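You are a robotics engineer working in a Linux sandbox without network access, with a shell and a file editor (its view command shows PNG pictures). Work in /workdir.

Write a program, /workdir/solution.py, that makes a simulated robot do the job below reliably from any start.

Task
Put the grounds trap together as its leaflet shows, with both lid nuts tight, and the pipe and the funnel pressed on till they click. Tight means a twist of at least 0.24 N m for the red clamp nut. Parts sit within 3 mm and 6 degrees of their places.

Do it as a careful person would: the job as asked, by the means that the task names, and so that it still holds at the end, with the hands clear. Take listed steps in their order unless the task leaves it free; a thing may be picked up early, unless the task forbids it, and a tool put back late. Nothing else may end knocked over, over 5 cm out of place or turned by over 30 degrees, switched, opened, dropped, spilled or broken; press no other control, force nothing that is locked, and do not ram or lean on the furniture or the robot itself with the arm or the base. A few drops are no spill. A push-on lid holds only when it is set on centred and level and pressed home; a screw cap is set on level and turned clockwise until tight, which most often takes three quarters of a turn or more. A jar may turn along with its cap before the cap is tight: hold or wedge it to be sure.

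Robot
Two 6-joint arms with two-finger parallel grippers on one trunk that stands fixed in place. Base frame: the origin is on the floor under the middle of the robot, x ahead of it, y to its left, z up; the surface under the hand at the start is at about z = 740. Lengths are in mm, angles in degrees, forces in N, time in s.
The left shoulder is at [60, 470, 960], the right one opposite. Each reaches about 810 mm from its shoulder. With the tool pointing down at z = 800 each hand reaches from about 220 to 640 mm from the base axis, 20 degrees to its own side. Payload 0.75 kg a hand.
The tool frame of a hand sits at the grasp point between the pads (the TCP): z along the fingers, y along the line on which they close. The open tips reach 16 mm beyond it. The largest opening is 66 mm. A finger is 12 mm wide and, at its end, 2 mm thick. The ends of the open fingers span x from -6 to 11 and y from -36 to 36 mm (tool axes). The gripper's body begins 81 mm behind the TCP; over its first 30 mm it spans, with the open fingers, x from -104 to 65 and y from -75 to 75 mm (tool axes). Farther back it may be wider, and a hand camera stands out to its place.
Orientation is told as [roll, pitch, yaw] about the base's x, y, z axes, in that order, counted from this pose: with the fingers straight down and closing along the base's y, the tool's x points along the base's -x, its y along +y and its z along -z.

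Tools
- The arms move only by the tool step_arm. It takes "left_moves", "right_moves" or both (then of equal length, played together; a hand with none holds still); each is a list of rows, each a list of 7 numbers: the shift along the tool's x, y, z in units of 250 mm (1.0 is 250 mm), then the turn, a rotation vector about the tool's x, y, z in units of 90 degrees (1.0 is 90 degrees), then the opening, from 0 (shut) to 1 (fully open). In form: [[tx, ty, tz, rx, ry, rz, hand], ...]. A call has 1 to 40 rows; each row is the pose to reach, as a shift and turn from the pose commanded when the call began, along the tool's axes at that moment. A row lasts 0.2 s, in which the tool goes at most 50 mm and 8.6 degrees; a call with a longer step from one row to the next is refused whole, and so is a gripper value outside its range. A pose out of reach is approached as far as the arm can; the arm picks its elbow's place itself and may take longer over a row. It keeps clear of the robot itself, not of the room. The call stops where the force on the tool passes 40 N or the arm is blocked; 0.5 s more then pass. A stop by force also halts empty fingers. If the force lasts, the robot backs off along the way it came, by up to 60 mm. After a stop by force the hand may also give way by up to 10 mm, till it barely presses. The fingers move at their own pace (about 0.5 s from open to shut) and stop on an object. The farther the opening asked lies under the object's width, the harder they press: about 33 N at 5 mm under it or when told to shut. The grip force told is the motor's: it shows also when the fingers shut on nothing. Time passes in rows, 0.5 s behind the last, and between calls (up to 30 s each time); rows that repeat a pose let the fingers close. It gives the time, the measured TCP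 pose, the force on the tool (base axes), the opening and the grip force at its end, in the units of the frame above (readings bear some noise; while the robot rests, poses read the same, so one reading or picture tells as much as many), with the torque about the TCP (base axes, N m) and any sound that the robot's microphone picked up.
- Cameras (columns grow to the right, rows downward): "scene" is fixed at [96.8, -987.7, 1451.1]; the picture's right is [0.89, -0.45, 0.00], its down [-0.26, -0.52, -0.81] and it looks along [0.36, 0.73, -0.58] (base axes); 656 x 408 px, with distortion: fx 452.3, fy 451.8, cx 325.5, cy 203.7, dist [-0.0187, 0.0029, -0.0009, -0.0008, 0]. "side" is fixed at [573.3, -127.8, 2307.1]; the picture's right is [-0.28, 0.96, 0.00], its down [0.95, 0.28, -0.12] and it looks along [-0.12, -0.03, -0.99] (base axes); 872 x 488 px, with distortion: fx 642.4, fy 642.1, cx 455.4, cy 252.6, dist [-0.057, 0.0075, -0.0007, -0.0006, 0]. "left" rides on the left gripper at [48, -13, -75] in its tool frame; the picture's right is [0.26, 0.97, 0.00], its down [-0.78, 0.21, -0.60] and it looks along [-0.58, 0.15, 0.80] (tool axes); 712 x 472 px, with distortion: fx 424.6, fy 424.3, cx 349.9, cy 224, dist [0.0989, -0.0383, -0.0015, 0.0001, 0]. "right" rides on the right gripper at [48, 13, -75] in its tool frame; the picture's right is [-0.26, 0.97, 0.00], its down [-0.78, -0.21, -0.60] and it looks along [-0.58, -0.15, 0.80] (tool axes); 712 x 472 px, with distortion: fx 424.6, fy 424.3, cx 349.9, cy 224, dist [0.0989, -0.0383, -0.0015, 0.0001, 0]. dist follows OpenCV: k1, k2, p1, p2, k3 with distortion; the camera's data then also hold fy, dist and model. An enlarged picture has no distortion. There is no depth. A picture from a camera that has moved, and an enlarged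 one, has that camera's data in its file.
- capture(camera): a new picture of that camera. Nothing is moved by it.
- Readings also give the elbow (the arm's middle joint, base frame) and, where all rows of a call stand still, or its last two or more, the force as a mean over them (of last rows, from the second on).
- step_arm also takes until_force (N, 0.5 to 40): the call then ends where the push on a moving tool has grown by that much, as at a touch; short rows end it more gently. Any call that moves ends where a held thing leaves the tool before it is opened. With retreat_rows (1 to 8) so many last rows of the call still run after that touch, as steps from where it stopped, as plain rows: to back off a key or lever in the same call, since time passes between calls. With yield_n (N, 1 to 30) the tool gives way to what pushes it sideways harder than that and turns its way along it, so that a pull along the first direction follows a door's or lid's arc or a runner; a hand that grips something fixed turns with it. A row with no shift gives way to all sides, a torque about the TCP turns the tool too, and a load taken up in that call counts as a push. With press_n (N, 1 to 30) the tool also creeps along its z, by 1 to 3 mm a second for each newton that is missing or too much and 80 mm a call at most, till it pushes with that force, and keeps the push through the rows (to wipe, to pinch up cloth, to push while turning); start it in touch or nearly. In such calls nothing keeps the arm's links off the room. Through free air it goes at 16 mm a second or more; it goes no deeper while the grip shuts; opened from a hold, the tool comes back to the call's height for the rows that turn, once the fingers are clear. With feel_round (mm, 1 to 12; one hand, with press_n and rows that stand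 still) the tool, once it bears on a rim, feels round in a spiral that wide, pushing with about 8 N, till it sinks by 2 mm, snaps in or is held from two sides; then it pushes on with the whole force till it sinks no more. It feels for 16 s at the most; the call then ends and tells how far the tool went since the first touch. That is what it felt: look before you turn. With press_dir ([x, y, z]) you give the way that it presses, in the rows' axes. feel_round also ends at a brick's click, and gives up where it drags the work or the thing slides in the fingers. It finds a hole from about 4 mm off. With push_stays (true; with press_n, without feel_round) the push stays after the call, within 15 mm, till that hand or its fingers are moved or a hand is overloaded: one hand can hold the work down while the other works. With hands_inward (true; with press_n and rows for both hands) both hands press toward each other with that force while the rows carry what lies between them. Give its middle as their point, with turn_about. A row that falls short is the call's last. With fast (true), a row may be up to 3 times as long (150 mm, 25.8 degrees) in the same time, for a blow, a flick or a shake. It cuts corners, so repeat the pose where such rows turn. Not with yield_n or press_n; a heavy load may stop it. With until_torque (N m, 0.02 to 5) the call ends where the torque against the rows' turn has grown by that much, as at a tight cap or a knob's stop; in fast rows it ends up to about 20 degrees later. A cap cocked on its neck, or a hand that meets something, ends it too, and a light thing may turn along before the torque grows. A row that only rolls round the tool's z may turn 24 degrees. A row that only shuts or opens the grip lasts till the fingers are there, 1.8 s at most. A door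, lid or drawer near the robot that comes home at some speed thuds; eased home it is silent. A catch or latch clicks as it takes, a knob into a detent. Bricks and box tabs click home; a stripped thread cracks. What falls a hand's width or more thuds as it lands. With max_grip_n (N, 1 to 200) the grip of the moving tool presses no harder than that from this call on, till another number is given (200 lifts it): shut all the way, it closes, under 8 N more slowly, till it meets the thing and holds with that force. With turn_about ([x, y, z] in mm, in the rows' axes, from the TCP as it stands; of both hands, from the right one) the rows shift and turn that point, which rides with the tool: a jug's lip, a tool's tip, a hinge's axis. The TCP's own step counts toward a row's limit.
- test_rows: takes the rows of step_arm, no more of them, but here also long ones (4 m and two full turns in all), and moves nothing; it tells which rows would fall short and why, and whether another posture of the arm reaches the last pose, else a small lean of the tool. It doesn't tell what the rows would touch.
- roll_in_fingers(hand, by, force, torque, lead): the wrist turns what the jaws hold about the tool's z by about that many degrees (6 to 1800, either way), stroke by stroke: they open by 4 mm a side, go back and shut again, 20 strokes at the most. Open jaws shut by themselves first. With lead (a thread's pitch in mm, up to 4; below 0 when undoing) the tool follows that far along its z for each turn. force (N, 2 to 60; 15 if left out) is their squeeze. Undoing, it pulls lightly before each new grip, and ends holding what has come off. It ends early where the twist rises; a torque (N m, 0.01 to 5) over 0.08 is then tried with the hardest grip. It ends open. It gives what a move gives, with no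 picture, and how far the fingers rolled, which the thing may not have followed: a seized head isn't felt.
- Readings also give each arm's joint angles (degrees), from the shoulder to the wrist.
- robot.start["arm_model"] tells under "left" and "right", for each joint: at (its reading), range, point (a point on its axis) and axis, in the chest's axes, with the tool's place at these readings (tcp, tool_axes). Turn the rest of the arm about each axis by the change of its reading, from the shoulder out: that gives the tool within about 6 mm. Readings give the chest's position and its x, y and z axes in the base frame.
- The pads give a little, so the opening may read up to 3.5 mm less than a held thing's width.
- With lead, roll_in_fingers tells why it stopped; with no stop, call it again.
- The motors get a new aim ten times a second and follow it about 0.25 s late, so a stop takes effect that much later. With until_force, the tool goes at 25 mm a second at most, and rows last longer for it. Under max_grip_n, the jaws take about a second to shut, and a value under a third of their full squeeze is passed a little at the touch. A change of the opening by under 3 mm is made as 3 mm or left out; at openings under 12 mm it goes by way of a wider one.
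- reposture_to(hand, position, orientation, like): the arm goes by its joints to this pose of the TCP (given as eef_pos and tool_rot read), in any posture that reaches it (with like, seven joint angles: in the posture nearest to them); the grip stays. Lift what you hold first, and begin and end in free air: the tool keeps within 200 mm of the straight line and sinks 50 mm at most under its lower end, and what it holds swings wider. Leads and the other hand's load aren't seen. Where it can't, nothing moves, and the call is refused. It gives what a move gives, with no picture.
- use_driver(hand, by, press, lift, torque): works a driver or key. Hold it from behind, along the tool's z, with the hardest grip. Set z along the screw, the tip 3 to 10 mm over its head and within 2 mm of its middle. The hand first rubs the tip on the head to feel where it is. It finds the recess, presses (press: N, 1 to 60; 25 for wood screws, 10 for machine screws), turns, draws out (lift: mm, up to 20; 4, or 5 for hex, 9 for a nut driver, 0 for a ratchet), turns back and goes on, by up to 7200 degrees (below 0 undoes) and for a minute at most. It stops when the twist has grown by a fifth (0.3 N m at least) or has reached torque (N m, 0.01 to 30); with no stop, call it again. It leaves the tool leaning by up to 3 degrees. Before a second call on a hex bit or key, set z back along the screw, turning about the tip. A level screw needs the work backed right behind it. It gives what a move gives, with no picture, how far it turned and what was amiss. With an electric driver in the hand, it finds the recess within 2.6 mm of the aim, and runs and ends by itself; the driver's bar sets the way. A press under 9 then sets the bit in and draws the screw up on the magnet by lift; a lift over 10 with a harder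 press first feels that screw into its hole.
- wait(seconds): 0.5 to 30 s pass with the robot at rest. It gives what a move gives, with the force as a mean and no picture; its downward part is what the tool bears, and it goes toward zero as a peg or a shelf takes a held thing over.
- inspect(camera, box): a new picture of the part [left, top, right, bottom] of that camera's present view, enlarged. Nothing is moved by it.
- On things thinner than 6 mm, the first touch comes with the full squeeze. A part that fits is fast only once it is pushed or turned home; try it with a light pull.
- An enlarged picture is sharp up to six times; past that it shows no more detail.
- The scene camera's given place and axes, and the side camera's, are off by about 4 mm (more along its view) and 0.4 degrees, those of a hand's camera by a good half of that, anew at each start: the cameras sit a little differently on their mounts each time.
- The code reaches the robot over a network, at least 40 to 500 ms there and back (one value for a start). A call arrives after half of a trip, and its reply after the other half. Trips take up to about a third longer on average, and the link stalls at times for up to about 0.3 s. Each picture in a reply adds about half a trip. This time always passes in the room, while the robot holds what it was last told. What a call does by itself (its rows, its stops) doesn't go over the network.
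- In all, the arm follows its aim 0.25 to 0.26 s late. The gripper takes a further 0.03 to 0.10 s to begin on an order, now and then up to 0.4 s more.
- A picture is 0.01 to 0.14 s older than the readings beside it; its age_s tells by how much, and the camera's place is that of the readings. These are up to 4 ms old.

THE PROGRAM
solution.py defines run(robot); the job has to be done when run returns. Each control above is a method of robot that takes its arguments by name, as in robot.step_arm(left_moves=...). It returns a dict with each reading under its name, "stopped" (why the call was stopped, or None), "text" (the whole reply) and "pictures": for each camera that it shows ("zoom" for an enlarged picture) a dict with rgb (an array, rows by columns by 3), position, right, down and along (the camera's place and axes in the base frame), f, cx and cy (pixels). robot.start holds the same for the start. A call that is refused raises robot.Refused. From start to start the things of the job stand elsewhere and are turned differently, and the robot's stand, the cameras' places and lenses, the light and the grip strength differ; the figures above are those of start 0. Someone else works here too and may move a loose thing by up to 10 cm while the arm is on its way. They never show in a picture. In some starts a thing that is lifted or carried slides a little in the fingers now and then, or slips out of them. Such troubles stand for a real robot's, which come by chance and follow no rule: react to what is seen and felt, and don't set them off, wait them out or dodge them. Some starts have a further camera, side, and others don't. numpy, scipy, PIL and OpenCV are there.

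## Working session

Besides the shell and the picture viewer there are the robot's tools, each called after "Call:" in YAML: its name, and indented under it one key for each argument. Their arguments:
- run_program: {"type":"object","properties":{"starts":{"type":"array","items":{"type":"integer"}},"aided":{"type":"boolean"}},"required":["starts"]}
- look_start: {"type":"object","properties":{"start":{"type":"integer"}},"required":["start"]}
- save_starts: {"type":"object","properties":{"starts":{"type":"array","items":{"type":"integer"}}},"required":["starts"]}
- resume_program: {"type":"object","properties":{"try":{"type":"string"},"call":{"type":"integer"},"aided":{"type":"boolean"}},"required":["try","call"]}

Start 0 reads:
time: 0.0
left_eef_pos: [354.1, 14.3, 1011.3]
left_tool_rot: [0.8, 0.4, -0.1]
left_force: [0.1, -0.3, 0.1]
left_torque: [0.03, -0.01, -0.01]
left_opening: 66.1
left_grasp_force: 0.1
left_joint angles: [57.2, 46.4, 0.0, 26.8, 0.0, 107.7, 57.0]
left_elbow: [200.1, 253.1, 1124.1]
right_eef_pos: [395.5, -359.7, 1106.8]
right_tool_rot: [-0.1, 0.5, 0.1]
right_force: [0.2, -0.2, -0.9]
right_torque: [-0.02, 0.0, 0.0]
right_opening: 66.1
right_grasp_force: 0.1
right_joint angles: [18.1, -0.2, 0.0, 81.3, 0.1, 99.4, 18.0]
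right_elbow: [116.1, -452.0, 1260.1]
chest position: [-0.0, 0.3, 960.1]
chest axes: [[1.0, 0.0, 0.0], [0.0, 1.0, 0.0], [0.0, 0.0, 1.0]]
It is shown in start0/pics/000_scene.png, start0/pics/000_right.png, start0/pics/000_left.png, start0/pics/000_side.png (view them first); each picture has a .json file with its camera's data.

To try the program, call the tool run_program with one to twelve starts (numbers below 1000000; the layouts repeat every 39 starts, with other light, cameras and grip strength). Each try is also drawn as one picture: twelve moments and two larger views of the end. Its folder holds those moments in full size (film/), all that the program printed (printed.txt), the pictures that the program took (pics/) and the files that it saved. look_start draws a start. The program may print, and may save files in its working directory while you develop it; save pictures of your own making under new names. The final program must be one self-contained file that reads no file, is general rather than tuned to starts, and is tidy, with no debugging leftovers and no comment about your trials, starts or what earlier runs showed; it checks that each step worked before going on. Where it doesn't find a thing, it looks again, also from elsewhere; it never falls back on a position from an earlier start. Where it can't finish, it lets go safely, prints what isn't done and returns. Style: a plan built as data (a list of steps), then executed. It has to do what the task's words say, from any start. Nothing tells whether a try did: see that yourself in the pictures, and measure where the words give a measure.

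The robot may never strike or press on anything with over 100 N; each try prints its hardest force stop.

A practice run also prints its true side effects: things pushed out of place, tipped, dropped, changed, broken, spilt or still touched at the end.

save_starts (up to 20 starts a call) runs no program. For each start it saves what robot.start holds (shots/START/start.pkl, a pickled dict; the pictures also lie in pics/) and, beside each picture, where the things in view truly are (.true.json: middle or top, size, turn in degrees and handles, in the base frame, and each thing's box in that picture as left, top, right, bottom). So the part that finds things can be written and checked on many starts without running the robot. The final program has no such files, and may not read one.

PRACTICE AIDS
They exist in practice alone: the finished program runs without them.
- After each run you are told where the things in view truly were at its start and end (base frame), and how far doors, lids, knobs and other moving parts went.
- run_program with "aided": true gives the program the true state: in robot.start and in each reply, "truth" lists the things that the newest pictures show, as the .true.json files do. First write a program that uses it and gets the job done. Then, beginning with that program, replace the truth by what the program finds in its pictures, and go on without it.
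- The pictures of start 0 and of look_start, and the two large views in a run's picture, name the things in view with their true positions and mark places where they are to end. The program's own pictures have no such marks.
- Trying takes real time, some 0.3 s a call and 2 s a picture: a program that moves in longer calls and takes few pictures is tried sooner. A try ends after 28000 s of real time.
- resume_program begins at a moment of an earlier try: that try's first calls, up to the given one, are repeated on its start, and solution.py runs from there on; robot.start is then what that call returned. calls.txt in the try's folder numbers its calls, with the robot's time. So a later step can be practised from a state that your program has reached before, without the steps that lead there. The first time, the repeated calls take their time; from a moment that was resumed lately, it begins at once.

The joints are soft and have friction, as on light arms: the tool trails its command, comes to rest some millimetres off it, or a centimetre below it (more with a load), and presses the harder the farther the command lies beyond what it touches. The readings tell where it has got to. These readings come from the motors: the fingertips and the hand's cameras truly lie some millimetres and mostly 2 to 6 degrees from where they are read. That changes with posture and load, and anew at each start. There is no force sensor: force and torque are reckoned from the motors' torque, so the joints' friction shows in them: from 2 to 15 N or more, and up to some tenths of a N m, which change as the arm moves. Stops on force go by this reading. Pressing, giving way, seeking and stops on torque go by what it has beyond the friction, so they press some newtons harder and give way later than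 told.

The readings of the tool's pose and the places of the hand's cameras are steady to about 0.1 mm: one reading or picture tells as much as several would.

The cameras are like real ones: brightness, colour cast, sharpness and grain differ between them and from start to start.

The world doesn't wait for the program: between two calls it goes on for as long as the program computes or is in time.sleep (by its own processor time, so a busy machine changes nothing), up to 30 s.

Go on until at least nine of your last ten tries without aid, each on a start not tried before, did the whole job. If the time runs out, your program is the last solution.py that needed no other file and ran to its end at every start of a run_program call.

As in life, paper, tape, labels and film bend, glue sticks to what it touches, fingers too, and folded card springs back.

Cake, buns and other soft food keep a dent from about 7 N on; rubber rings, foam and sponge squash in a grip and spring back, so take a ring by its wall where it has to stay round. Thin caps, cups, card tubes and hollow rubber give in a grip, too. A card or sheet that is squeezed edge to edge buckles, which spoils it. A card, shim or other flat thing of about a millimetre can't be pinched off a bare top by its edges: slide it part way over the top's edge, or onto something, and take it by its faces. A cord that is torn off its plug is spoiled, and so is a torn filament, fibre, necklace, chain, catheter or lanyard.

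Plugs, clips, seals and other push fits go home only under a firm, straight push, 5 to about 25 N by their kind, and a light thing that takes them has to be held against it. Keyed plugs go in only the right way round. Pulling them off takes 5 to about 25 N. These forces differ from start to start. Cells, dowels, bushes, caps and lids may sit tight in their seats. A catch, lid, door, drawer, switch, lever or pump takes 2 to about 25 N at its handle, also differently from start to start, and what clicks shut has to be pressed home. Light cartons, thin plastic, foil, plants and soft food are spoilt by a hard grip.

```bash
cd /workdir && ls -laR . | head -50 && cat start0/pics/*.json; nproc; free -g; python3 --version
```

```text
.:
total 16
drwxr-xr-x  4 agent agent 4096 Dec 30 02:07 .
drwxr-xr-x 22 root  root  4096 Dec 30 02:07 ..
drwxr-xr-x  2 agent agent 4096 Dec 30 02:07 pics
drwxr-xr-x  3 agent agent 4096 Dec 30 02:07 start0

./pics:
total 8
drwxr-xr-x 2 agent agent 4096 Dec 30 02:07 .
drwxr-xr-x 4 agent agent 4096 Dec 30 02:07 ..

./start0:
total 12
drwxr-xr-x 3 agent agent 4096 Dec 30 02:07 .
drwxr-xr-x 4 agent agent 4096 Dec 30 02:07 ..
drwxr-xr-x 2 agent agent 4096 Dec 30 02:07 pics

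./start0/pics:
total 1904
drwxr-xr-x 2 agent agent   4096 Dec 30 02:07 .
drwxr-xr-x 3 agent agent   4096 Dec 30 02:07 ..
-rw-r--r-- 1 agent agent    271 Jan  1  1970 000_left.json
-rw-r--r-- 1 agent agent 368753 Jan  1  1970 000_left.png
-rw-r--r-- 1 agent agent    275 Jan  1  1970 000_right.json
-rw-r--r-- 1 agent agent 502686 Jan  1  1970 000_right.png
-rw-r--r-- 1 agent agent    273 Jan  1  1970 000_scene.json
-rw-r--r-- 1 agent agent 436234 Jan  1  1970 000_scene.png
-rw-r--r-- 1 agent agent    275 Jan  1  1970 000_side.json
-rw-r--r-- 1 agent agent 606963 Jan  1  1970 000_side.png
{"position": [306.6, 0.4, 1086.5], "right": [-0.2545, 0.967, 0.0135], "down": [0.7806, 0.1971, 0.5931], "along": [0.5709, 0.1615, -0.805], "f": 424.6, "cx": 349.9, "cy": 224.0, "fy": 424.3, "dist": [0.0989, -0.0383, -0.0015, 0.0001, 0], "model": "radial", "age_s": 0.029}{"position": [348.7, -347.6, 1182.6], "right": [0.254, 0.9672, -0.0049], "down": [0.7816, -0.2022, 0.59], "along": [0.5697, -0.1537, -0.8074], "f": 424.6, "cx": 349.9, "cy": 224.0, "fy": 424.3, "dist": [0.0989, -0.0383, -0.0015, 0.0001, 0], "model": "radial", "age_s": 0.023}{"position": [96.8, -987.7, 1451.1], "right": [0.8946, -0.4468, 0.0], "down": [-0.2597, -0.52, -0.8137], "along": [0.3636, 0.728, -0.5813], "f": 452.3, "cx": 325.5, "cy": 203.7, "fy": 451.8, "dist": [-0.0187, 0.0029, -0.0009, -0.0008, 0], "model": "radial", "age_s": 0.066}{"position": [573.3, -127.8, 2307.1], "right": [-0.2774, 0.9608, 0.0], "down": [0.9536, 0.2753, -0.1218], "along": [-0.117, -0.0338, -0.9926], "f": 642.4, "cx": 455.4, "cy": 252.6, "fy": 642.1, "dist": [-0.057, 0.0075, -0.0007, -0.0006, 0], "model": "radial", "age_s": 0.094}2
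               total        used        free      shared  buff/cache   available
Mem:               3           0           3           0           0           3
Swap:              0           0           0
Python 3.13.15
```

View /workdir/start0/pics/000_scene.png

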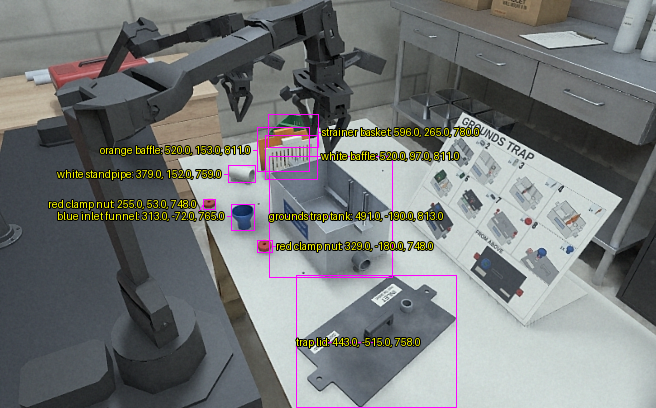

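View /workdir/start0/pics/000_side.png

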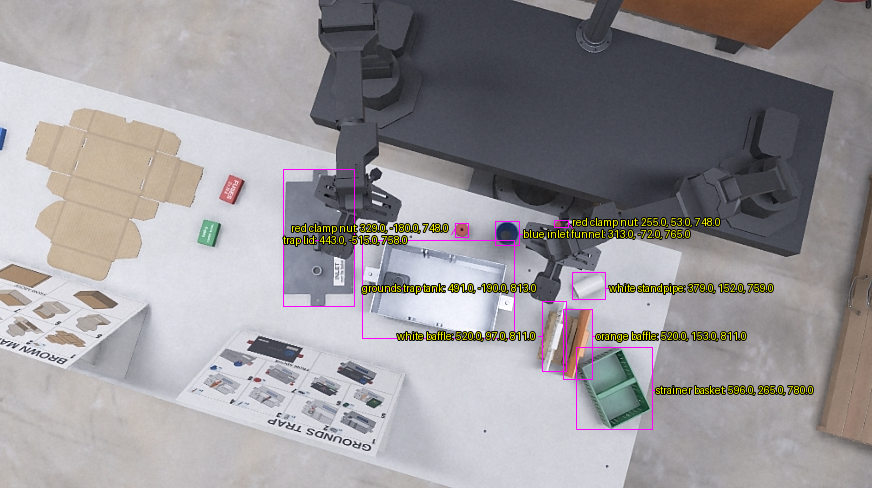

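View /workdir/start0/pics/000_left.png

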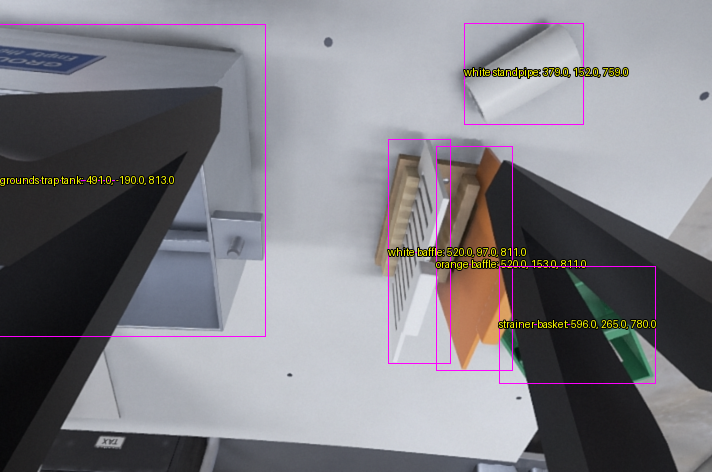

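View /workdir/start0/pics/000_right.png

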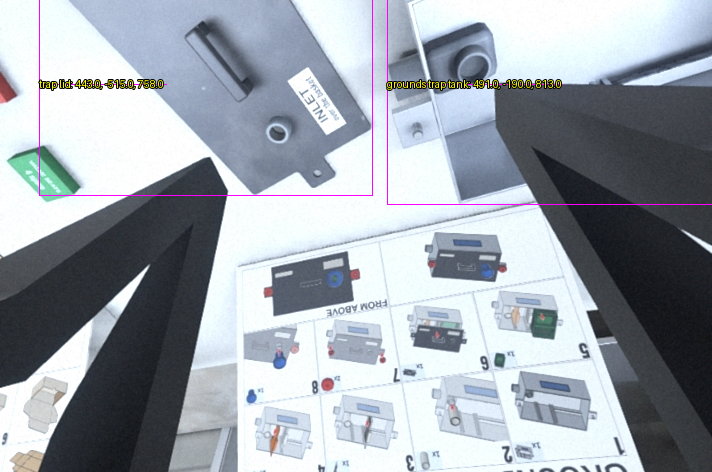

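Call:
save_starts:
  starts: [0,1,2,3,4,5,6,7,8,9,10,11,12,13,14,15,16,17,18,19]

```text
shots/0: start.pkl, pics/000_scene.true.json, pics/000_right.true.json, pics/000_left.true.json, pics/000_side.true.json
shots/1: start.pkl, pics/000_scene.true.json, pics/000_right.true.json, pics/000_left.true.json, pics/000_side.true.json
shots/2: start.pkl, pics/000_scene.true.json, pics/000_right.true.json, pics/000_left.true.json, pics/000_side.true.json
shots/3: start.pkl, pics/000_scene.true.json, pics/000_right.true.json, pics/000_left.true.json, pics/000_side.true.json
shots/4: start.pkl, pics/000_scene.true.json, pics/000_right.true.json, pics/000_left.true.json, pics/000_side.true.json
shots/5: start.pkl, pics/000_scene.true.json, pics/000_right.true.json, pics/000_left.true.json, pics/000_side.true.json
shots/6: start.pkl, pics/000_scene.true.json, pics/000_right.true.json, pics/000_left.true.json, pics/000_side.true.json
shots/7: start.pkl, pics/000_scene.true.json, pics/000_right.true.json, pics/000_left.true.json, pics/000_side.true.json
shots/8: start.pkl, pics/000_scene.true.json, pics/000_right.true.json, pics/000_left.true.json, pics/000_side.true.json
shots/9: start.pkl, pics/000_scene.true.json, pics/000_right.true.json, pics/000_left.true.json, pics/000_side.true.json
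shots/10: start.pkl, pics/000_scene.true.json, pics/000_right.true.json, pics/000_left.true.json, pics/000_side.true.json
shots/11: start.pkl, pics/000_scene.true.json, pics/000_right.true.json, pics/000_left.true.json, pics/000_side.true.json
shots/12: start.pkl, pics/000_scene.true.json, pics/000_right.true.json, pics/000_left.true.json, pics/000_side.true.json
shots/13: start.pkl, pics/000_scene.true.json, pics/000_right.true.json, pics/000_left.true.json, pics/000_side.true.json
shots/14: start.pkl, pics/000_scene.true.json, pics/000_right.true.json, pics/000_left.true.json, pics/000_side.true.json
shots/15: start.pkl, pics/000_scene.true.json, pics/000_right.true.json, pics/000_left.true.json, pics/000_side.true.json
shots/16: start.pkl, pics/000_scene.true.json, pics/000_right.true.json, pics/000_left.true.json, pics/000_side.true.json
shots/17: start.pkl, pics/000_scene.true.json, pics/000_right.true.json, pics/000_left.true.json, pics/000_side.true.json
shots/18: start.pkl, pics/000_scene.true.json, pics/000_right.true.json, pics/000_left.true.json, pics/000_side.true.json
shots/19: start.pkl, pics/000_scene.true.json, pics/000_right.true.json, pics/000_left.true.json, pics/000_side.true.json
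```

```bash
cd /workdir && ls -R shots/0 && cat shots/0/pics/*scene.true.json
```

```text
shots/0:
pics
start.pkl

shots/0/pics:
000_left.json
000_left.png
000_left.true.json
000_right.json
000_right.png
000_right.true.json
000_scene.json
000_scene.png
000_scene.true.json
000_side.json
000_side.png
000_side.true.json
{"time_s": 0.0, "things": [{"name": "grounds trap tank", "centre": [491.0, -190.0, 813.0], "size": [342.0, 170.0, 146.0], "yaw": -86.0, "tilt": 0, "foot_top_z": [740.0, 886.0], "box": [269, 156, 392, 277]}, {"name": "white baffle", "centre": [520.0, 97.0, 811.0], "size": [13.0, 162.0, 119.0], "yaw": -90.0, "tilt": 2, "foot_top_z": [752.0, 871.0], "box": [265, 135, 317, 179]}, {"name": "orange baffle", "centre": [520.0, 153.0, 811.0], "size": [13.0, 162.0, 119.0], "yaw": -90.0, "tilt": 2, "foot_top_z": [752.0, 871.0], "box": [257, 127, 309, 171]}, {"name": "strainer basket", "centre": [596.0, 265.0, 780.0], "size": [104.0, 154.0, 80.0], "yaw": -49.0, "tilt": 0, "foot_top_z": [740.0, 820.0], "box": [268, 114, 318, 147]}, {"name": "trap lid", "centre": [443.0, -515.0, 758.0], "size": [342.0, 172.0, 36.0], "yaw": -163.0, "tilt": 0, "foot_top_z": [740.0, 776.0], "box": [296, 275, 456, 407]}, {"name": "white standpipe", "centre": [379.0, 152.0, 759.0], "size": [39.0, 39.0, 70.0], "yaw": 41.0, "tilt": 90, "foot_top_z": [740.0, 779.0], "box": [228, 165, 255, 182]}, {"name": "red clamp nut", "centre": [329.0, -180.0, 748.0], "size": [34.0, 34.0, 16.0], "yaw": -131.0, "tilt": 0, "foot_top_z": [740.0, 756.0], "box": [257, 240, 272, 252]}, {"name": "red clamp nut", "centre": [255.0, 53.0, 748.0], "size": [34.0, 34.0, 16.0], "yaw": 153.0, "tilt": 0, "foot_top_z": [740.0, 756.0], "box": [203, 199, 215, 209]}, {"name": "blue inlet funnel", "centre": [313.0, -72.0, 765.0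], "size": [56.0, 56.0, 50.0], "yaw": -119.0, "tilt": 0, "foot_top_z": [740.0, 790.0], "box": [231, 204, 254, 230]}]}
```

Call:
save_starts:
  starts: [20,21,22,23,24,25,26,27,28,29,30,31,32,33,34,35,36,37,38,39]

```text
shots/20: start.pkl, pics/000_scene.true.json, pics/000_right.true.json, pics/000_left.true.json, pics/000_side.true.json
shots/21: start.pkl, pics/000_scene.true.json, pics/000_right.true.json, pics/000_left.true.json, pics/000_side.true.json
shots/22: start.pkl, pics/000_scene.true.json, pics/000_right.true.json, pics/000_left.true.json, pics/000_side.true.json
shots/23: start.pkl, pics/000_scene.true.json, pics/000_right.true.json, pics/000_left.true.json, pics/000_side.true.json
shots/24: start.pkl, pics/000_scene.true.json, pics/000_right.true.json, pics/000_left.true.json, pics/000_side.true.json
shots/25: start.pkl, pics/000_scene.true.json, pics/000_right.true.json, pics/000_left.true.json, pics/000_side.true.json
shots/26: start.pkl, pics/000_scene.true.json, pics/000_right.true.json, pics/000_left.true.json, pics/000_side.true.json
shots/27: start.pkl, pics/000_scene.true.json, pics/000_right.true.json, pics/000_left.true.json, pics/000_side.true.json
shots/28: start.pkl, pics/000_scene.true.json, pics/000_right.true.json, pics/000_left.true.json, pics/000_side.true.json
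shots/29: start.pkl, pics/000_scene.true.json, pics/000_right.true.json, pics/000_left.true.json, pics/000_side.true.json
shots/30: start.pkl, pics/000_scene.true.json, pics/000_right.true.json, pics/000_left.true.json, pics/000_side.true.json
shots/31: start.pkl, pics/000_scene.true.json, pics/000_right.true.json, pics/000_left.true.json, pics/000_side.true.json
shots/32: start.pkl, pics/000_scene.true.json, pics/000_right.true.json, pics/000_left.true.json, pics/000_side.true.json
shots/33: start.pkl, pics/000_scene.true.json, pics/000_right.true.json, pics/000_left.true.json, pics/000_side.true.json
shots/34: start.pkl, pics/000_scene.true.json, pics/000_right.true.json, pics/000_left.true.json, pics/000_side.true.json
shots/35: start.pkl, pics/000_scene.true.json, pics/000_right.true.json, pics/000_left.true.json, pics/000_side.true.json
shots/36: start.pkl, pics/000_scene.true.json, pics/000_right.true.json, pics/000_left.true.json, pics/000_side.true.json
shots/37: start.pkl, pics/000_scene.true.json, pics/000_right.true.json, pics/000_left.true.json, pics/000_side.true.json
shots/38: start.pkl, pics/000_scene.true.json, pics/000_right.true.json, pics/000_left.true.json, pics/000_side.true.json
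shots/39: start.pkl, pics/000_scene.true.json, pics/000_right.true.json, pics/000_left.true.json, pics/000_side.true.json
```

```bash
cd /workdir && python3 -c "
import pickle
d=pickle.load(open('shots/0/start.pkl','rb'))
for k,v in d.items():
    if k=='pictures':
        for c,p in v.items(): print(c,{a:(b if a!='rgb' else b.shape) for a,b in p.items()})
    else: print(k,repr(v))
"; pip list 2>/dev/null
```

```text
stopped None
text 'time: 0.0\nleft_eef_pos: [354.1, 14.3, 1011.3]\nleft_tool_rot: [0.8, 0.4, -0.1]\nleft_force: [0.1, -0.3, 0.1]\nleft_torque: [0.03, -0.01, -0.01]\nleft_opening: 66.1\nleft_grasp_force: 0.1\nleft_joint angles: [57.2, 46.4, 0.0, 26.8, 0.0, 107.7, 57.0]\nleft_elbow: [200.1, 253.1, 1124.1]\nright_eef_pos: [395.5, -359.7, 1106.8]\nright_tool_rot: [-0.1, 0.5, 0.1]\nright_force: [0.2, -0.2, -0.9]\nright_torque: [-0.02, 0.0, 0.0]\nright_opening: 66.1\nright_grasp_force: 0.1\nright_joint angles: [18.1, -0.2, 0.0, 81.3, 0.1, 99.4, 18.0]\nright_elbow: [116.1, -452.0, 1260.1]\nchest position: [-0.0, 0.3, 960.1]\nchest axes: [[1.0, 0.0, 0.0], [0.0, 1.0, 0.0], [0.0, 0.0, 1.0]]'
time 0.0
left_eef_pos [354.1, 14.3, 1011.3]
left_tool_rot [0.8, 0.4, -0.1]
left_force [0.1, -0.3, 0.1]
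left_torque [0.03, -0.01, -0.01]
left_opening 66.1
left_grasp_force 0.1
left_joint angles [57.2, 46.4, 0.0, 26.8, 0.0, 107.7, 57.0]
left_elbow [200.1, 253.1, 1124.1]
right_eef_pos [395.5, -359.7, 1106.8]
right_tool_rot [-0.1, 0.5, 0.1]
right_force [0.2, -0.2, -0.9]
right_torque [-0.02, 0.0, 0.0]
right_opening 66.1
right_grasp_force 0.1
right_joint angles [18.1, -0.2, 0.0, 81.3, 0.1, 99.4, 18.0]
right_elbow [116.1, -452.0, 1260.1]
chest position [-0.0, 0.3, 960.1]
chest axes [[1.0, 0.0, 0.0], [0.0, 1.0, 0.0], [0.0, 0.0, 1.0]]
scene {'position': array([  96.8, -987.7, 1451.1]), 'right': array([ 0.8946, -0.4468,  0.    ]), 'down': array([-0.2597, -0.52  , -0.8137]), 'along': array([ 0.3636,  0.728 , -0.5813]), 'f': 452.3, 'cx': 325.5, 'cy': 203.7, 'fy': 451.8, 'dist': array([-0.0187,  0.0029, -0.0009, -0.0008,  0.    ]), 'model': 'radial', 'age_s': 0.066, 'rgb': (408, 656, 3)}
right {'position': array([ 348.7, -347.6, 1182.6]), 'right': array([ 0.254 ,  0.9672, -0.0049]), 'down': array([ 0.7816, -0.2022,  0.59  ]), 'along': array([ 0.5697, -0.1537, -0.8074]), 'f': 424.6, 'cx': 349.9, 'cy': 224.0, 'fy': 424.3, 'dist': array([ 0.0989, -0.0383, -0.0015,  0.0001,  0.    ]), 'model': 'radial', 'age_s': 0.023, 'rgb': (472, 712, 3)}
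left {'position': array([3.0660e+02, 4.0000e-01, 1.0865e+03]), 'right': array([-0.2545,  0.967 ,  0.0135]), 'down': array([0.7806, 0.1971, 0.5931]), 'along': array([ 0.5709,  0.1615, -0.805 ]), 'f': 424.6, 'cx': 349.9, 'cy': 224.0, 'fy': 424.3, 'dist': array([ 0.0989, -0.0383, -0.0015,  0.0001,  0.    ]), 'model': 'radial', 'age_s': 0.029, 'rgb': (472, 712, 3)}
side {'position': array([ 573.3, -127.8, 2307.1]), 'right': array([-0.2774,  0.9608,  0.    ]), 'down': array([ 0.9536,  0.2753, -0.1218]), 'along': array([-0.117 , -0.0338, -0.9926]), 'f': 642.4, 'cx': 455.4, 'cy': 252.6, 'fy': 642.1, 'dist': array([-0.057 ,  0.0075, -0.0007, -0.0006,  0.    ]), 'model': 'radial', 'age_s': 0.094, 'rgb': (488, 872, 3)}
arm_model {'left': {'at': [57.18, 46.37, 0.01, 26.78, -0.02, 107.74, 57.05], 'range': [[-175.0, 175.0], [-104.0, 70.0], [0.0, 0.0], [2.0, 178.0], [-175.0, 175.0], [-105.0, 126.0], [-175.0, 175.0]], 'point': [[60.0, 470.0, -48.1], [60.0, 470.0, 0.0], [60.0, 470.0, 0.0], [199.9, 253.0, 163.9], [303.7, 92.1, 221.9], [355.6, 11.7, 250.9], [354.7, 13.1, 146.1]], 'axis': [[0.0, 0.0, -1.0], [0.8404, 0.5419, 0.0], [0.0, 0.0, 0.0], [0.8404, 0.5419, 0.0], [-0.5187, 0.8043, -0.2899], [0.8404, 0.542, 0.0003], [0.0081, -0.0132, 0.9999]], 'slides': [False, False, False, False, False, False, False], 'tcp': [354.0, 14.3, 51.1], 'tool_axes': [[-1.0, 0.0015, 0.0074], [0.0016, 0.9999, 0.0132], [-0.0073, 0.0132, -0.9999]]}, 'right': {'at': [18.14, -0.17, 0.0, 81.31, 0.08, 99.42, 18.01], 'range': [[-175.0, 175.0], [-104.0, 70.0], [0.0, 0.0], [2.0, 178.0], [-175.0, 175.0], [-105.0, 126.0], [-175.0, 175.0]], 'point': [[60.0, -470.0, -48.0], [60.0, -470.0, 0.0], [60.0, -470.0, 0.0], [115.7, -451.7, 300.2], [303.5, -390.2, 331.0], [397.4, -359.5, 346.4], [396.4, -359.6, 241.7]], 'axis': [[0.0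, 0.0, 1.0], [-0.3114, 0.9503, 0.0], [0.0, 0.0, 0.0], [-0.3114, 0.9503, 0.0], [0.9389, 0.3076, 0.1541], [-0.3116, 0.9502, 0.0014], [-0.0096, -0.0016, -1.0]], 'slides': [False, False, False, False, False, False, False], 'tcp': [395.6, -359.8, 146.7], 'tool_axes': [[-1.0, -0.0017, 0.0088], [-0.0017, 1.0, -0.0016], [-0.0088, -0.0016, -1.0]]}}
```

```bash
cd /workdir && cat > /tmp/summ.py <<'E'
import pickle,json,glob
for s in range(40):
    d=pickle.load(open(f'shots/{s}/start.pkl','rb'))
    th={}
    for c in ['scene','side','left','right']:
        try: t=json.load(open(f'shots/{s}/pics/000_{c}.true.json'))
        except: continue
        for x in t['things']:
            th[(x['name'],tuple(x['centre']))]=x
    print(s,list(d['pictures']),'L',d['left_eef_pos'],'R',d['right_eef_pos'],'chest',d['chest position'], 'sc',d['pictures']['scene']['position'], d['pictures']['side']['position'] if 'side' in d['pictures'] else None)
    print('    ', ' | '.join(f"{k[0].split()[0][:3]}.{k[0].split()[-1][:4]} {int(k[1][0])},{int(k[1][1])},{int(k[1][2])} y{int(x['yaw'])}" for k,x in th.items()))
E
python3 /tmp/summ.py | cut -c1-420 | head -60; python3 -c "
import numpy,scipy,cv2,PIL;print(numpy.__version__,scipy.__version__,cv2.__version__,PIL.__version__)"; which gcc g++ cc; python3 -c "import torch" ; python3 -c "import matplotlib"; python3 -c "import sklearn"; python3 -c "import mujoco"
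```

```text
0 ['scene', 'right', 'left', 'side'] L [354.1, 14.3, 1011.3] R [395.5, -359.7, 1106.8] chest [-0.0, 0.3, 960.1] sc [  96.8 -987.7 1451.1] [ 573.3 -127.8 2307.1]
     gro.tank 491,-190,813 y-86 | whi.baff 520,97,811 y-90 | ora.baff 520,153,811 y-90 | str.bask 596,265,780 y-49 | tra.lid 443,-515,758 y-163 | whi.stan 379,152,759 y41 | red.nut 329,-180,748 y-131 | red.nut 255,53,748 y153 | blu.funn 313,-72,765 y-119
1 ['scene', 'right', 'left', 'side'] L [345.9, 73.3, 988.9] R [333.0, -253.1, 1105.9] chest [0.1, -0.0, 959.8] sc [  237.9 -1012.7  1432.4] [ -80.1  165.9 2230. ]
     gro.tank 479,-122,813 y-89 | whi.baff 470,147,811 y-90 | ora.baff 470,204,811 y-90 | str.bask 302,306,780 y-176 | tra.lid 372,-488,758 y-165 | whi.stan 284,67,759 y-78 | red.nut 252,149,748 y-41 | red.nut 307,-179,748 y121 | blu.funn 326,-289,765 y172
2 ['scene', 'right', 'left', 'side'] L [428.7, 300.2, 1043.9] R [282.5, -64.1, 1054.7] chest [-0.1, -0.1, 959.8] sc [-185.9 -593.  1492. ] [  84.7   45.4 1911.2]
     gro.tank 438,85,813 y95 | whi.baff 470,297,811 y-90 | ora.baff 470,354,811 y-90 | str.bask 321,461,780 y-92 | tra.lid 398,-271,758 y9 | whi.stan 254,65,759 y101 | red.nut 237,-54,748 y-29 | red.nut 294,168,748 y-50 | blu.funn 264,274,765 y59
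3 ['scene', 'right', 'left', 'side'] L [310.7, 170.4, 1106.4] R [326.4, -136.8, 991.2] chest [-0.0, -0.1, 959.7] sc [ 103.5 -599.7 1725.9] [ 542.2 -104.7 1945.3]
     gro.tank 548,100,813 y-8 | whi.baff 520,247,811 y-90 | ora.baff 520,304,811 y-90 | str.bask 583,407,780 y90 | tra.lid 445,-341,758 y9 | whi.stan 334,261,759 y-83 | red.nut 255,-8,748 y-144 | red.nut 399,-84,748 y-110 | blu.funn 309,111,765 y61
4 ['scene', 'right', 'left', 'side'] L [412.9, 412.3, 1084.2] R [289.3, 12.7, 988.3] chest [-0.1, -0.0, 959.9] sc [-181.7 -443.2 1733.2] [-273.3  126.3 2219. ]
     gro.tank 420,141,813 y-95 | whi.baff 420,347,811 y-90 | ora.baff 420,403,811 y-90 | str.bask 303,507,780 y2 | tra.lid 350,-283,758 y-109 | whi.stan 238,177,759 y-5 | red.nut 207,55,748 y-50 | red.nut 269,47,748 y-57 | blu.funn 232,356,765 y67
5 ['scene', 'right', 'left', 'side'] L [288.6, -25.7, 988.5] R [347.2, -481.8, 1043.7] chest [0.0, -0.1, 960.2] sc [ -181.6 -1224.6  1677.9] [ 179.  -360.5 1961.4]
     gro.tank 517,-166,813 y-81 | whi.baff 520,47,811 y-90 | ora.baff 520,103,811 y-90 | str.bask 414,221,780 y-15 | tra.lid 457,-476,758 y-177 | whi.stan 362,-150,759 y-151 | red.nut 231,-388,748 y74 | red.nut 366,-12,748 y158 | blu.funn 320,-236,765 y5 | fus.cart 390,-810,749 y-6
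6 ['scene', 'right', 'left', 'side'] L [353.7, 5.5, 987.5] R [369.0, -319.3, 1096.7] chest [0.0, 0.1, 959.9] sc [ 353.5  948.  1760.2] [ 132.5   27.2 1899.9]
     gro.tank 472,-83,813 y-90 | whi.baff 520,147,811 y-90 | ora.baff 520,203,811 y-90 | str.bask 516,303,780 y75 | tra.lid 450,-455,758 y93 | whi.stan 400,133,759 y57 | red.nut 311,-328,748 y87 | red.nut 280,0,748 y-175 | blu.funn 299,-66,765 y81
7 ['scene', 'right', 'left', 'side'] L [347.8, 66.7, 989.4] R [358.7, -216.2, 1044.4] chest [-0.0, -0.0, 959.9] sc [ 855.5  296.5 1765.8] [ -99.   -33.5 2251.7]
     gro.tank 479,-88,813 y-103 | whi.baff 520,147,811 y-90 | ora.baff 520,203,811 y-90 | str.bask 567,325,780 y-96 | tra.lid 438,-473,758 y32 | whi.stan 324,327,759 y-41 | red.nut 300,-117,748 y-40 | red.nut 315,-190,748 y-63 | blu.funn 308,149,765 y105
8 ['scene', 'right', 'left', 'side'] L [378.3, 412.0, 1118.6] R [289.1, 6.8, 989.3] chest [0.0, 0.0, 960.1] sc [1090.  -174.3 1574.4] [-451.5 1204.4 2052.8]
     gro.tank 607,292,813 y174 | whi.baff 520,447,811 y-90 | ora.baff 520,503,811 y-90 | str.bask 512,615,780 y-101 | tra.lid 437,-149,758 y87 | whi.stan 238,162,759 y-19 | red.nut 289,-35,748 y89 | red.nut 352,230,748 y-152 | blu.funn 317,378,765 y80 | tra.leaf 670,-95,873 y-88
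9 ['scene', 'right', 'left', 'side'] L [351.9, 226.1, 1057.5] R [341.7, -92.4, 1015.0] chest [-0.0, -0.0, 959.9] sc [ 950.2 -281.  1702. ] [ -67.1    4.3 1878.9]
     gro.tank 456,85,813 y82 | whi.baff 470,297,811 y-90 | ora.baff 470,353,811 y-90 | str.bask 343,469,780 y130 | tra.lid 381,-326,758 y86 | whi.stan 336,333,759 y157 | red.nut 285,101,748 y2 | red.nut 307,-56,748 y-138 | blu.funn 260,222,765 y15 | tra.leaf 746,-148,873 y-90
10 ['scene', 'right', 'left', 'side'] L [357.0, 450.9, 1055.5] R [290.2, 1.9, 1050.8] chest [0.1, 0.1, 960.1] sc [ 823.6  523.8 1745.9] [   3.8  -55.4 1868. ]
     gro.tank 491,184,813 y-91 | whi.baff 470,397,811 y-90 | ora.baff 470,453,811 y-90 | str.bask 473,566,780 y158 | tra.lid 392,-181,758 y-6 | whi.stan 280,247,759 y62 | red.nut 234,14,748 y144 | red.nut 320,-8,748 y24 | blu.funn 311,409,765 y-8
11 ['scene', 'right', 'left', 'side'] L [322.4, 306.3, 1078.6] R [288.9, 18.3, 987.9] chest [0.0, 0.2, 960.0] sc [ 210.6  996.5 1524.8] [ 472.   151.1 1923.2]
     gro.tank 520,240,813 y-81 | whi.baff 520,447,811 y-90 | ora.baff 520,503,811 y-90 | str.bask 472,614,780 y-108 | tra.lid 459,-148,758 y0 | whi.stan 318,578,759 y-148 | red.nut 366,143,748 y-130 | red.nut 308,237,748 y-116 | blu.funn 325,369,765 y-61
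12 ['scene', 'right', 'left', 'side'] L [437.7, 358.5, 1038.9] R [340.6, -96.6, 1020.1] chest [0.1, 0.2, 960.0] sc [ 960.4 -768.4 1766.7] [ 112.6  172.9 1887.4]
     gro.tank 444,78,813 y-91 | whi.baff 470,297,811 y-90 | ora.baff 470,353,811 y-90 | str.bask 462,434,780 y-87 | tra.lid 386,-226,758 y173 | whi.stan 289,111,759 y121 | red.nut 315,-10,748 y164 | red.nut 221,50,748 y-77 | blu.funn 251,260,765 y27 | tra.leaf 693,-229,873 y-92
13 ['scene', 'right', 'left', 'side'] L [342.1, 91.1, 1008.8] R [356.5, -219.2, 1070.9] chest [-0.0, 0.2, 959.9] sc [  -44.  -1304.5  1616.2] [  30.3   90.4 1895.4]
     gro.tank 474,-121,813 y-85 | whi.baff 470,97,811 y-90 | ora.baff 470,153,811 y-90 | str.bask 457,256,780 y-78 | tra.lid 383,-489,758 y27 | whi.stan 332,100,759 y6 | red.nut 240,-76,748 y53 | red.nut 287,-240,748 y118 | blu.funn 253,258,765 y-4
14 ['scene', 'right', 'left', 'side'] L [403.9, 382.1, 1049.1] R [289.8, -11.4, 1062.0] chest [0.1, -0.1, 960.3] sc [ 987.4 -344.1 1544.9] [   7.   107.6 2173.4]
     gro.tank 579,255,813 y169 | whi.baff 470,397,811 y-90 | ora.baff 470,454,811 y-90 | str.bask 531,578,780 y-84 | tra.lid 396,-166,758 y8 | whi.stan 313,470,759 y-147 | red.nut 480,84,748 y-153 | red.nut 541,3,748 y26 | blu.funn 242,119,765 y-118
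15 ['scene', 'right', 'left', 'side'] L [359.6, 213.7, 1047.2] R [337.7, -106.4, 990.9] chest [0.1, -0.1, 960.0] sc [  -8.  -549.4 1743.4] [ -38.7  120.5 1907.3]
     gro.tank 433,92,813 y91 | whi.baff 470,297,811 y-90 | ora.baff 470,353,811 y-90 | str.bask 525,455,780 y76 | tra.lid 382,-353,758 y-18 | whi.stan 301,376,759 y-157 | red.nut 271,-10,748 y165 | red.nut 244,48,748 y1 | blu.funn 286,189,765 y-153 | tra.leaf 717,-266,873 y-94
16 ['scene', 'right', 'left', 'side'] L [410.2, 395.9, 1024.8] R [284.3, -54.5, 1044.5] chest [0.1, -0.1, 959.9] sc [ 692.1 -634.7 1637.6] [ 539.7  -92.1 1918. ]
     gro.tank 478,276,813 y36 | whi.baff 335,330,811 y-45 | ora.baff 295,370,811 y-45 | str.bask 399,500,780 y35 | tra.lid 703,-184,758 y113 | whi.stan 367,40,759 y48 | red.nut 440,-11,748 y-138 | red.nut 446,-94,748 y-83 | blu.funn 270,99,765 y-165
17 ['scene', 'right', 'left', 'side'] L [341.4, 94.1, 989.5] R [350.7, -270.0, 1078.3] chest [-0.2, 0.0, 960.0] sc [ 404.7 1008.3 1676.1] [ 162.7 -358.2 1943.6]
     gro.tank 443,-53,813 y-88 | whi.baff 470,147,811 y-90 | ora.baff 470,203,811 y-90 | str.bask 525,292,780 y-93 | tra.lid 422,-478,758 y74 | whi.stan 338,216,759 y-167 | red.nut 241,-100,748 y100 | red.nut 315,-99,748 y165 | blu.funn 246,154,765 y-18
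18 ['scene', 'right', 'left', 'side'] L [352.6, 30.6, 988.2] R [351.2, -282.7, 1040.2] chest [-0.0, -0.0, 959.9] sc [ 989.4 1208.7 1848.1] [ 173.2    9.  1929.6]
     gro.tank 459,-102,813 y-92 | whi.baff 520,97,811 y-90 | ora.baff 520,153,811 y-90 | str.bask 521,247,780 y-103 | tra.lid 429,-488,758 y-54 | whi.stan 321,276,759 y34 | red.nut 318,-133,748 y-167 | red.nut 240,-100,748 y148 | blu.funn 309,23,765 y42 | tra.leaf 744,-290,873 y-94
19 ['scene', 'right', 'left', 'side'] L [333.1, 121.2, 1031.2] R [328.5, -132.9, 1020.5] chest [0.2, 0.1, 959.8] sc [ 304.1 -925.6 1569. ] [ 527.    68.5 1925.7]
     gro.tank 519,-68,813 y-100 | whi.baff 520,147,811 y-90 | ora.baff 520,203,811 y-90 | str.bask 682,288,780 y173 | tra.lid 435,-460,758 y-112 | whi.stan 311,-107,759 y-107 | red.nut 342,37,748 y31 | red.nut 301,-169,748 y84 | blu.funn 314,330,765 y155
20 ['scene', 'right', 'left', 'side'] L [425.4, 296.5, 1013.7] R [286.2, -46.3, 1051.4] chest [0.2, 0.0, 960.0] sc [-268.8 -947.1 2254.8] [ 104.2 -173.  1902. ]
     gro.tank 513,125,813 y-88 | whi.baff 520,347,811 y-90 | ora.baff 520,404,811 y-90 | str.bask 491,492,780 y-81 | tra.lid 488,-258,758 y-74 | whi.stan 323,443,759 y-102 | red.nut 332,313,748 y158 | red.nut 305,64,748 y57 | blu.funn 330,172,765 y11
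21 ['scene', 'right', 'left', 'side'] L [424.7, 337.6, 1048.0] R [289.1, -22.8, 1035.6] chest [-0.0, 0.0, 960.1] sc [1062.1  -35.8 1639.3] [  88.    45.1 1921.7]
     gro.tank 479,196,813 y-89 | whi.baff 470,397,811 y-90 | ora.baff 470,453,811 y-90 | str.bask 312,564,780 y89 | tra.lid 361,-233,758 y-105 | whi.stan 320,375,759 y-159 | red.nut 274,227,748 y72 | red.nut 207,297,748 y30 | blu.funn 322,25,765 y-134
22 ['scene', 'right', 'left', 'side'] L [282.5, 65.3, 1053.8] R [361.2, -211.0, 1053.4] chest [0.2, -0.1, 959.8] sc [1034.  -338.7 1591.2] [ 142.2 -117.  1893.4]
     gro.tank 465,-112,813 y-81 | whi.baff 470,147,811 y-90 | ora.baff 470,203,811 y-90 | str.bask 476,280,780 y90 | tra.lid 386,-441,758 y10 | whi.stan 235,18,759 y-124 | red.nut 289,-155,748 y-52 | red.nut 254,-55,748 y-158 | blu.funn 302,156,765 y-72
23 ['scene', 'right', 'left', 'side'] L [413.8, 404.9, 1018.3] R [351.1, -48.1, 1029.8] chest [0.0, -0.1, 960.0] sc [ 933.6 -154.6 1715.4] [ 125.5   86.5 1924.4]
     gro.tank 478,183,813 y-93 | whi.baff 470,397,811 y-90 | ora.baff 470,453,811 y-90 | str.bask 476,560,780 y-72 | tra.lid 328,-218,758 y109 | whi.stan 261,307,759 y-47 | red.nut 325,40,748 y166 | red.nut 562,-59,748 y-151 | blu.funn 284,206,765 y-79 | tra.leaf 712,9,873 y-88
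24 ['scene', 'right', 'left', 'side'] L [336.8, 109.3, 1050.5] R [298.7, -190.3, 1087.3] chest [0.1, 0.1, 960.1] sc [-340.8 -941.2 2322.6] [ 422.8 -196.7 1951.1]
     gro.tank 539,-112,813 y-92 | whi.baff 520,147,811 y-90 | ora.baff 520,203,811 y-90 | str.bask 358,281,780 y177 | tra.lid 444,-442,758 y-12 | whi.stan 298,159,759 y-77 | red.nut 324,82,748 y107 | red.nut 302,-251,748 y-65 | blu.funn 356,-6,765 y4
25 ['scene', 'right', 'left', 'side'] L [357.0, 420.6, 1039.3] R [353.2, -24.5, 1022.2] chest [0.0, -0.1, 959.9] sc [-261.5 -859.2 1653.8] [  74.9 -108.5 1876.3]
     gro.tank 469,168,813 y-90 | whi.baff 470,397,811 y-90 | ora.baff 470,453,811 y-90 | str.bask 433,540,780 y-87 | tra.lid 451,-208,758 y87 | whi.stan 264,496,759 y111 | red.nut 324,168,748 y-29 | red.nut 263,372,748 y-117 | blu.funn 337,393,765 y-21 | tra.leaf 709,-138,873 y-80
26 ['scene', 'right', 'left', 'side'] L [372.0, 653.4, 975.0] R [350.8, -292.0, 1034.0] chest [0.1, -0.0, 959.9] sc [  81.9 -896.6 2030.3] [ 391.1 -176.5 2041.5]
     gro.tank 501,-148,813 y-83 | whi.baff 520,147,811 y-90 | ora.baff 520,203,811 y-90 | str.bask 412,302,780 y87 | tra.lid 427,-464,758 y168 | whi.stan 683,278,759 y35 | red.nut 355,157,748 y127 | red.nut 333,-229,748 y-125 | blu.funn 319,-144,765 y-33
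27 ['scene', 'right', 'left', 'side'] L [322.6, 147.6, 1022.6] R [323.8, -144.0, 1060.5] chest [-0.1, 0.1, 960.0] sc [-1032.6  1333.6  2143.7] [ 162.4 -386.8 1894.1]
     gro.tank 466,-63,813 y-91 | whi.baff 470,197,811 y-90 | ora.baff 470,253,811 y-90 | str.bask 577,368,780 y-66 | tra.lid 410,-388,758 y-5 | whi.stan 353,370,759 y150 | red.nut 254,-7,748 y74 | red.nut 268,91,748 y103 | blu.funn 324,168,765 y-134
28 ['scene', 'right', 'left', 'side'] L [412.3, 325.1, 1078.9] R [347.9, -68.4, 1020.9] chest [0.2, 0.1, 960.1] sc [ -14.  -505.1 1709.3] [   7.1  300.8 1866.2]
     gro.tank 429,82,813 y-102 | whi.baff 470,297,811 y-90 | ora.baff 470,353,811 y-90 | str.bask 502,473,780 y-90 | tra.lid 391,-270,758 y-156 | whi.stan 342,322,759 y-117 | red.nut 250,250,748 y43 | red.nut 223,5,748 y146 | blu.funn 259,172,765 y97
29 ['scene', 'right', 'left', 'side'] L [401.2, 329.7, 1043.8] R [343.2, -85.4, 989.7] chest [-0.1, -0.1, 959.9] sc [  49.9 -458.2 1722.8] [  -8.   -31.  2227.7]
     gro.tank 571,124,813 y-2 | whi.baff 470,297,811 y-90 | ora.baff 470,353,811 y-90 | str.bask 481,457,780 y-69 | tra.lid 395,-283,758 y0 | whi.stan 310,218,759 y-157 | red.nut 253,311,748 y-33 | red.nut 310,-56,748 y-14 | blu.funn 260,27,765 y-82 | tra.leaf 713,-260,873 y-93
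2.3.5 1.16.1 4.12.0 12.3.0which: no gcc in (/usr/local/sbin:/usr/local/bin:/usr/sbin:/usr/bin:/sbin:/bin)
which: no g++ in (/usr/local/sbin:/usr/local/bin:/usr/sbin:/usr/bin:/sbin:/bin)
which: no cc in (/usr/local/sbin:/usr/local/bin:/usr/sbin:/usr/bin:/sbin:/bin)
Traceback (most recent call last):
  File "<string>", line 1, in <module>
    import torch
ModuleNotFoundError: No module named 'torch'
Traceback (most recent call last):
  File "<string>", line 1, in <module>
    import matplotlib
ModuleNotFoundError: No module named 'matplotlib'
Traceback (most recent call last):
  File "<string>", line 1, in <module>
    import sklearn
ModuleNotFoundError: No module named 'sklearn'
```

```bash
cd /workdir && python3 /tmp/summ.py | tail -20 | grep -v '^3' | cut -c1-330; cat > /tmp/mont.py <<'E'
import pickle,cv2,numpy as np,sys
cam=sys.argv[1]; ss=[int(x) for x in sys.argv[3:]]
ims=[]
for s in ss:
    d=pickle.load(open(f'shots/{s}/start.pkl','rb'))
    im=d['pictures'][cam]['rgb'][:,:,::-1].copy()
    im=cv2.resize(im,(492,306),interpolation=cv2.INTER_AREA)
    cv2.putText(im,str(s),(5,20),0,0.7,(0,255,255),2)
    ims.append(im)
while len(ims)%4: ims.append(ims[0]*0)
cv2.imwrite(sys.argv[2],np.vstack([np.hstack(ims[i:i+4]) for i in range(0,len(ims),4)]))
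E
mkdir -p v; python3 /tmp/mont.py scene v/m1.png 1 2 3 5 6 7 8 9 16 18 20 27; python3 -c "
import pickle
for s in range(40):
    d=pickle.load(open(f'shots/{s}/start.pkl','rb'))
    print(s,[(c[:2],p['rgb'].shape[:2],int(p['f'])) for c,p in d['pictures'].items()],end='; ') if s<12 else None
"
```

```text
     gro.tank 507,-109,813 y-92 | whi.baff 520,147,811 y-90 | ora.baff 520,203,811 y-90 | str.bask 609,309,780 y66 | tra.lid 451,-423,758 y11 | whi.stan 290,311,759 y-14 | red.nut 340,-241,748 y118 | red.nut 324,-158,748 y-165 | blu.funn 348,113,765 y-131 | tra.leaf 766,-389,873 y-89
     gro.tank 520,52,813 y0 | whi.baff 470,197,811 y-90 | ora.baff 470,253,811 y-90 | str.bask 514,369,780 y77 | tra.lid 387,-279,758 y14 | whi.stan 235,127,759 y-117 | red.nut 255,45,748 y13 | red.nut 270,-50,748 y-71 | blu.funn 283,285,765 y173
     gro.tank 448,166,813 y-95 | whi.baff 470,397,811 y-90 | ora.baff 470,453,811 y-90 | str.bask 409,557,780 y-111 | tra.lid 381,-241,758 y146 | whi.stan 287,339,759 y4 | red.nut 248,425,748 y57 | red.nut 307,121,748 y65 | blu.funn 287,246,765 y28
     gro.tank 431,-79,813 y-97 | whi.baff 470,147,811 y-90 | ora.baff 470,203,811 y-90 | str.bask 506,312,780 y-77 | tra.lid 396,-389,758 y8 | whi.stan 261,-145,759 y125 | red.nut 255,-66,748 y-98 | red.nut 284,-228,748 y-55 | blu.funn 288,328,765 y93
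     gro.tank 404,119,813 y-89 | whi.baff 420,347,811 y-90 | ora.baff 420,403,811 y-90 | str.bask 316,514,780 y-94 | tra.lid 341,-229,758 y23 | whi.stan 236,338,759 y150 | red.nut 249,224,748 y107 | red.nut 257,30,748 y156 | blu.funn 262,413,765 y-92 | tra.leaf 690,-117,873 y-93
     gro.tank 575,114,813 y-174 | whi.baff 470,297,811 y-90 | ora.baff 470,354,811 y-90 | str.bask 371,479,780 y97 | tra.lid 403,-271,758 y7 | whi.stan 277,350,759 y-123 | red.nut 486,-72,748 y171 | red.nut 317,-63,748 y-147 | blu.funn 283,248,765 y-88 | tra.leaf 723,-235,873 y-89
     gro.tank 503,-53,813 y-87 | whi.baff 520,197,811 y-90 | ora.baff 520,254,811 y-90 | str.bask 499,371,780 y-80 | tra.lid 434,-374,758 y-4 | whi.stan 316,142,759 y41 | red.nut 333,-183,748 y109 | red.nut 306,-69,748 y102 | blu.funn 347,36,765 y-42
     gro.tank 449,-26,813 y-97 | whi.baff 470,197,811 y-90 | ora.baff 470,253,811 y-90 | str.bask 536,338,780 y-92 | tra.lid 407,-445,758 y1 | whi.stan 324,357,759 y-61 | red.nut 305,36,748 y154 | red.nut 317,-284,748 y109 | blu.funn 244,105,765 y-174
     gro.tank 516,13,813 y2 | whi.baff 470,197,811 y-90 | ora.baff 470,253,811 y-90 | str.bask 414,367,780 y24 | tra.lid 460,-356,758 y-80 | whi.stan 333,179,759 y-143 | red.nut 275,39,748 y-110 | red.nut 343,-128,748 y71 | blu.funn 256,-88,765 y-113 | tra.leaf 738,-314,873 y-84
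     gro.tank 491,-190,813 y-86 | whi.baff 520,97,811 y-90 | ora.baff 520,153,811 y-90 | str.bask 596,265,780 y-49 | tra.lid 443,-515,758 y-163 | whi.stan 379,152,759 y41 | red.nut 329,-180,748 y-131 | red.nut 255,53,748 y153 | blu.funn 313,-72,765 y-119
0 [('sc', (408, 656), 452), ('ri', (472, 712), 424), ('le', (472, 712), 424), ('si', (488, 872), 642)]; 1 [('sc', (408, 656), 475), ('ri', (472, 712), 424), ('le', (472, 712), 424), ('si', (488, 872), 624)]; 2 [('sc', (408, 656), 539), ('ri', (472, 712), 424), ('le', (472, 712), 424), ('si', (488, 872), 557)]; 3 [('sc', (408, 656), 410), ('ri', (472, 712), 424), ('le', (472, 712), 424), ('si', (488, 872), 413)]; 4 [('sc', (408, 656), 539), ('ri', (472, 712), 424), ('le', (472, 712), 424), ('si', (488, 872), 642)]; 5 [('sc', (408, 656), 539), ('ri', (472, 712), 424), ('le', (472, 712), 424), ('si', (488, 872), 384)]; 6 [('sc', (408, 656), 539), ('ri', (472, 712), 424), ('le', (472, 712), 424), ('si', (488, 872), 642)]; 7 [('sc', (408, 656), 392), ('ri', (472, 712), 424), ('le', (472, 712), 424), ('si', (488, 872), 642)]; 8 [('sc', (408, 656), 513), ('ri', (472, 712), 424), ('le', (472, 712), 424), ('si', (488, 872), 642)]; 9 [('sc', (408, 656), 454), ('ri', (472, 712), 424), ('le', (472, 712), 424), ('si', (488, 872), 642)]; 10 [('sc', (408, 656), 459), ('ri', (472, 712), 424), ('le', (472, 712), 424), ('si', (488, 872), 527)]; 11 [('sc', (408, 656), 446), ('ri', (472, 712), 424), ('le', (472, 712), 424), ('si', (488, 872), 502)]; 
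```

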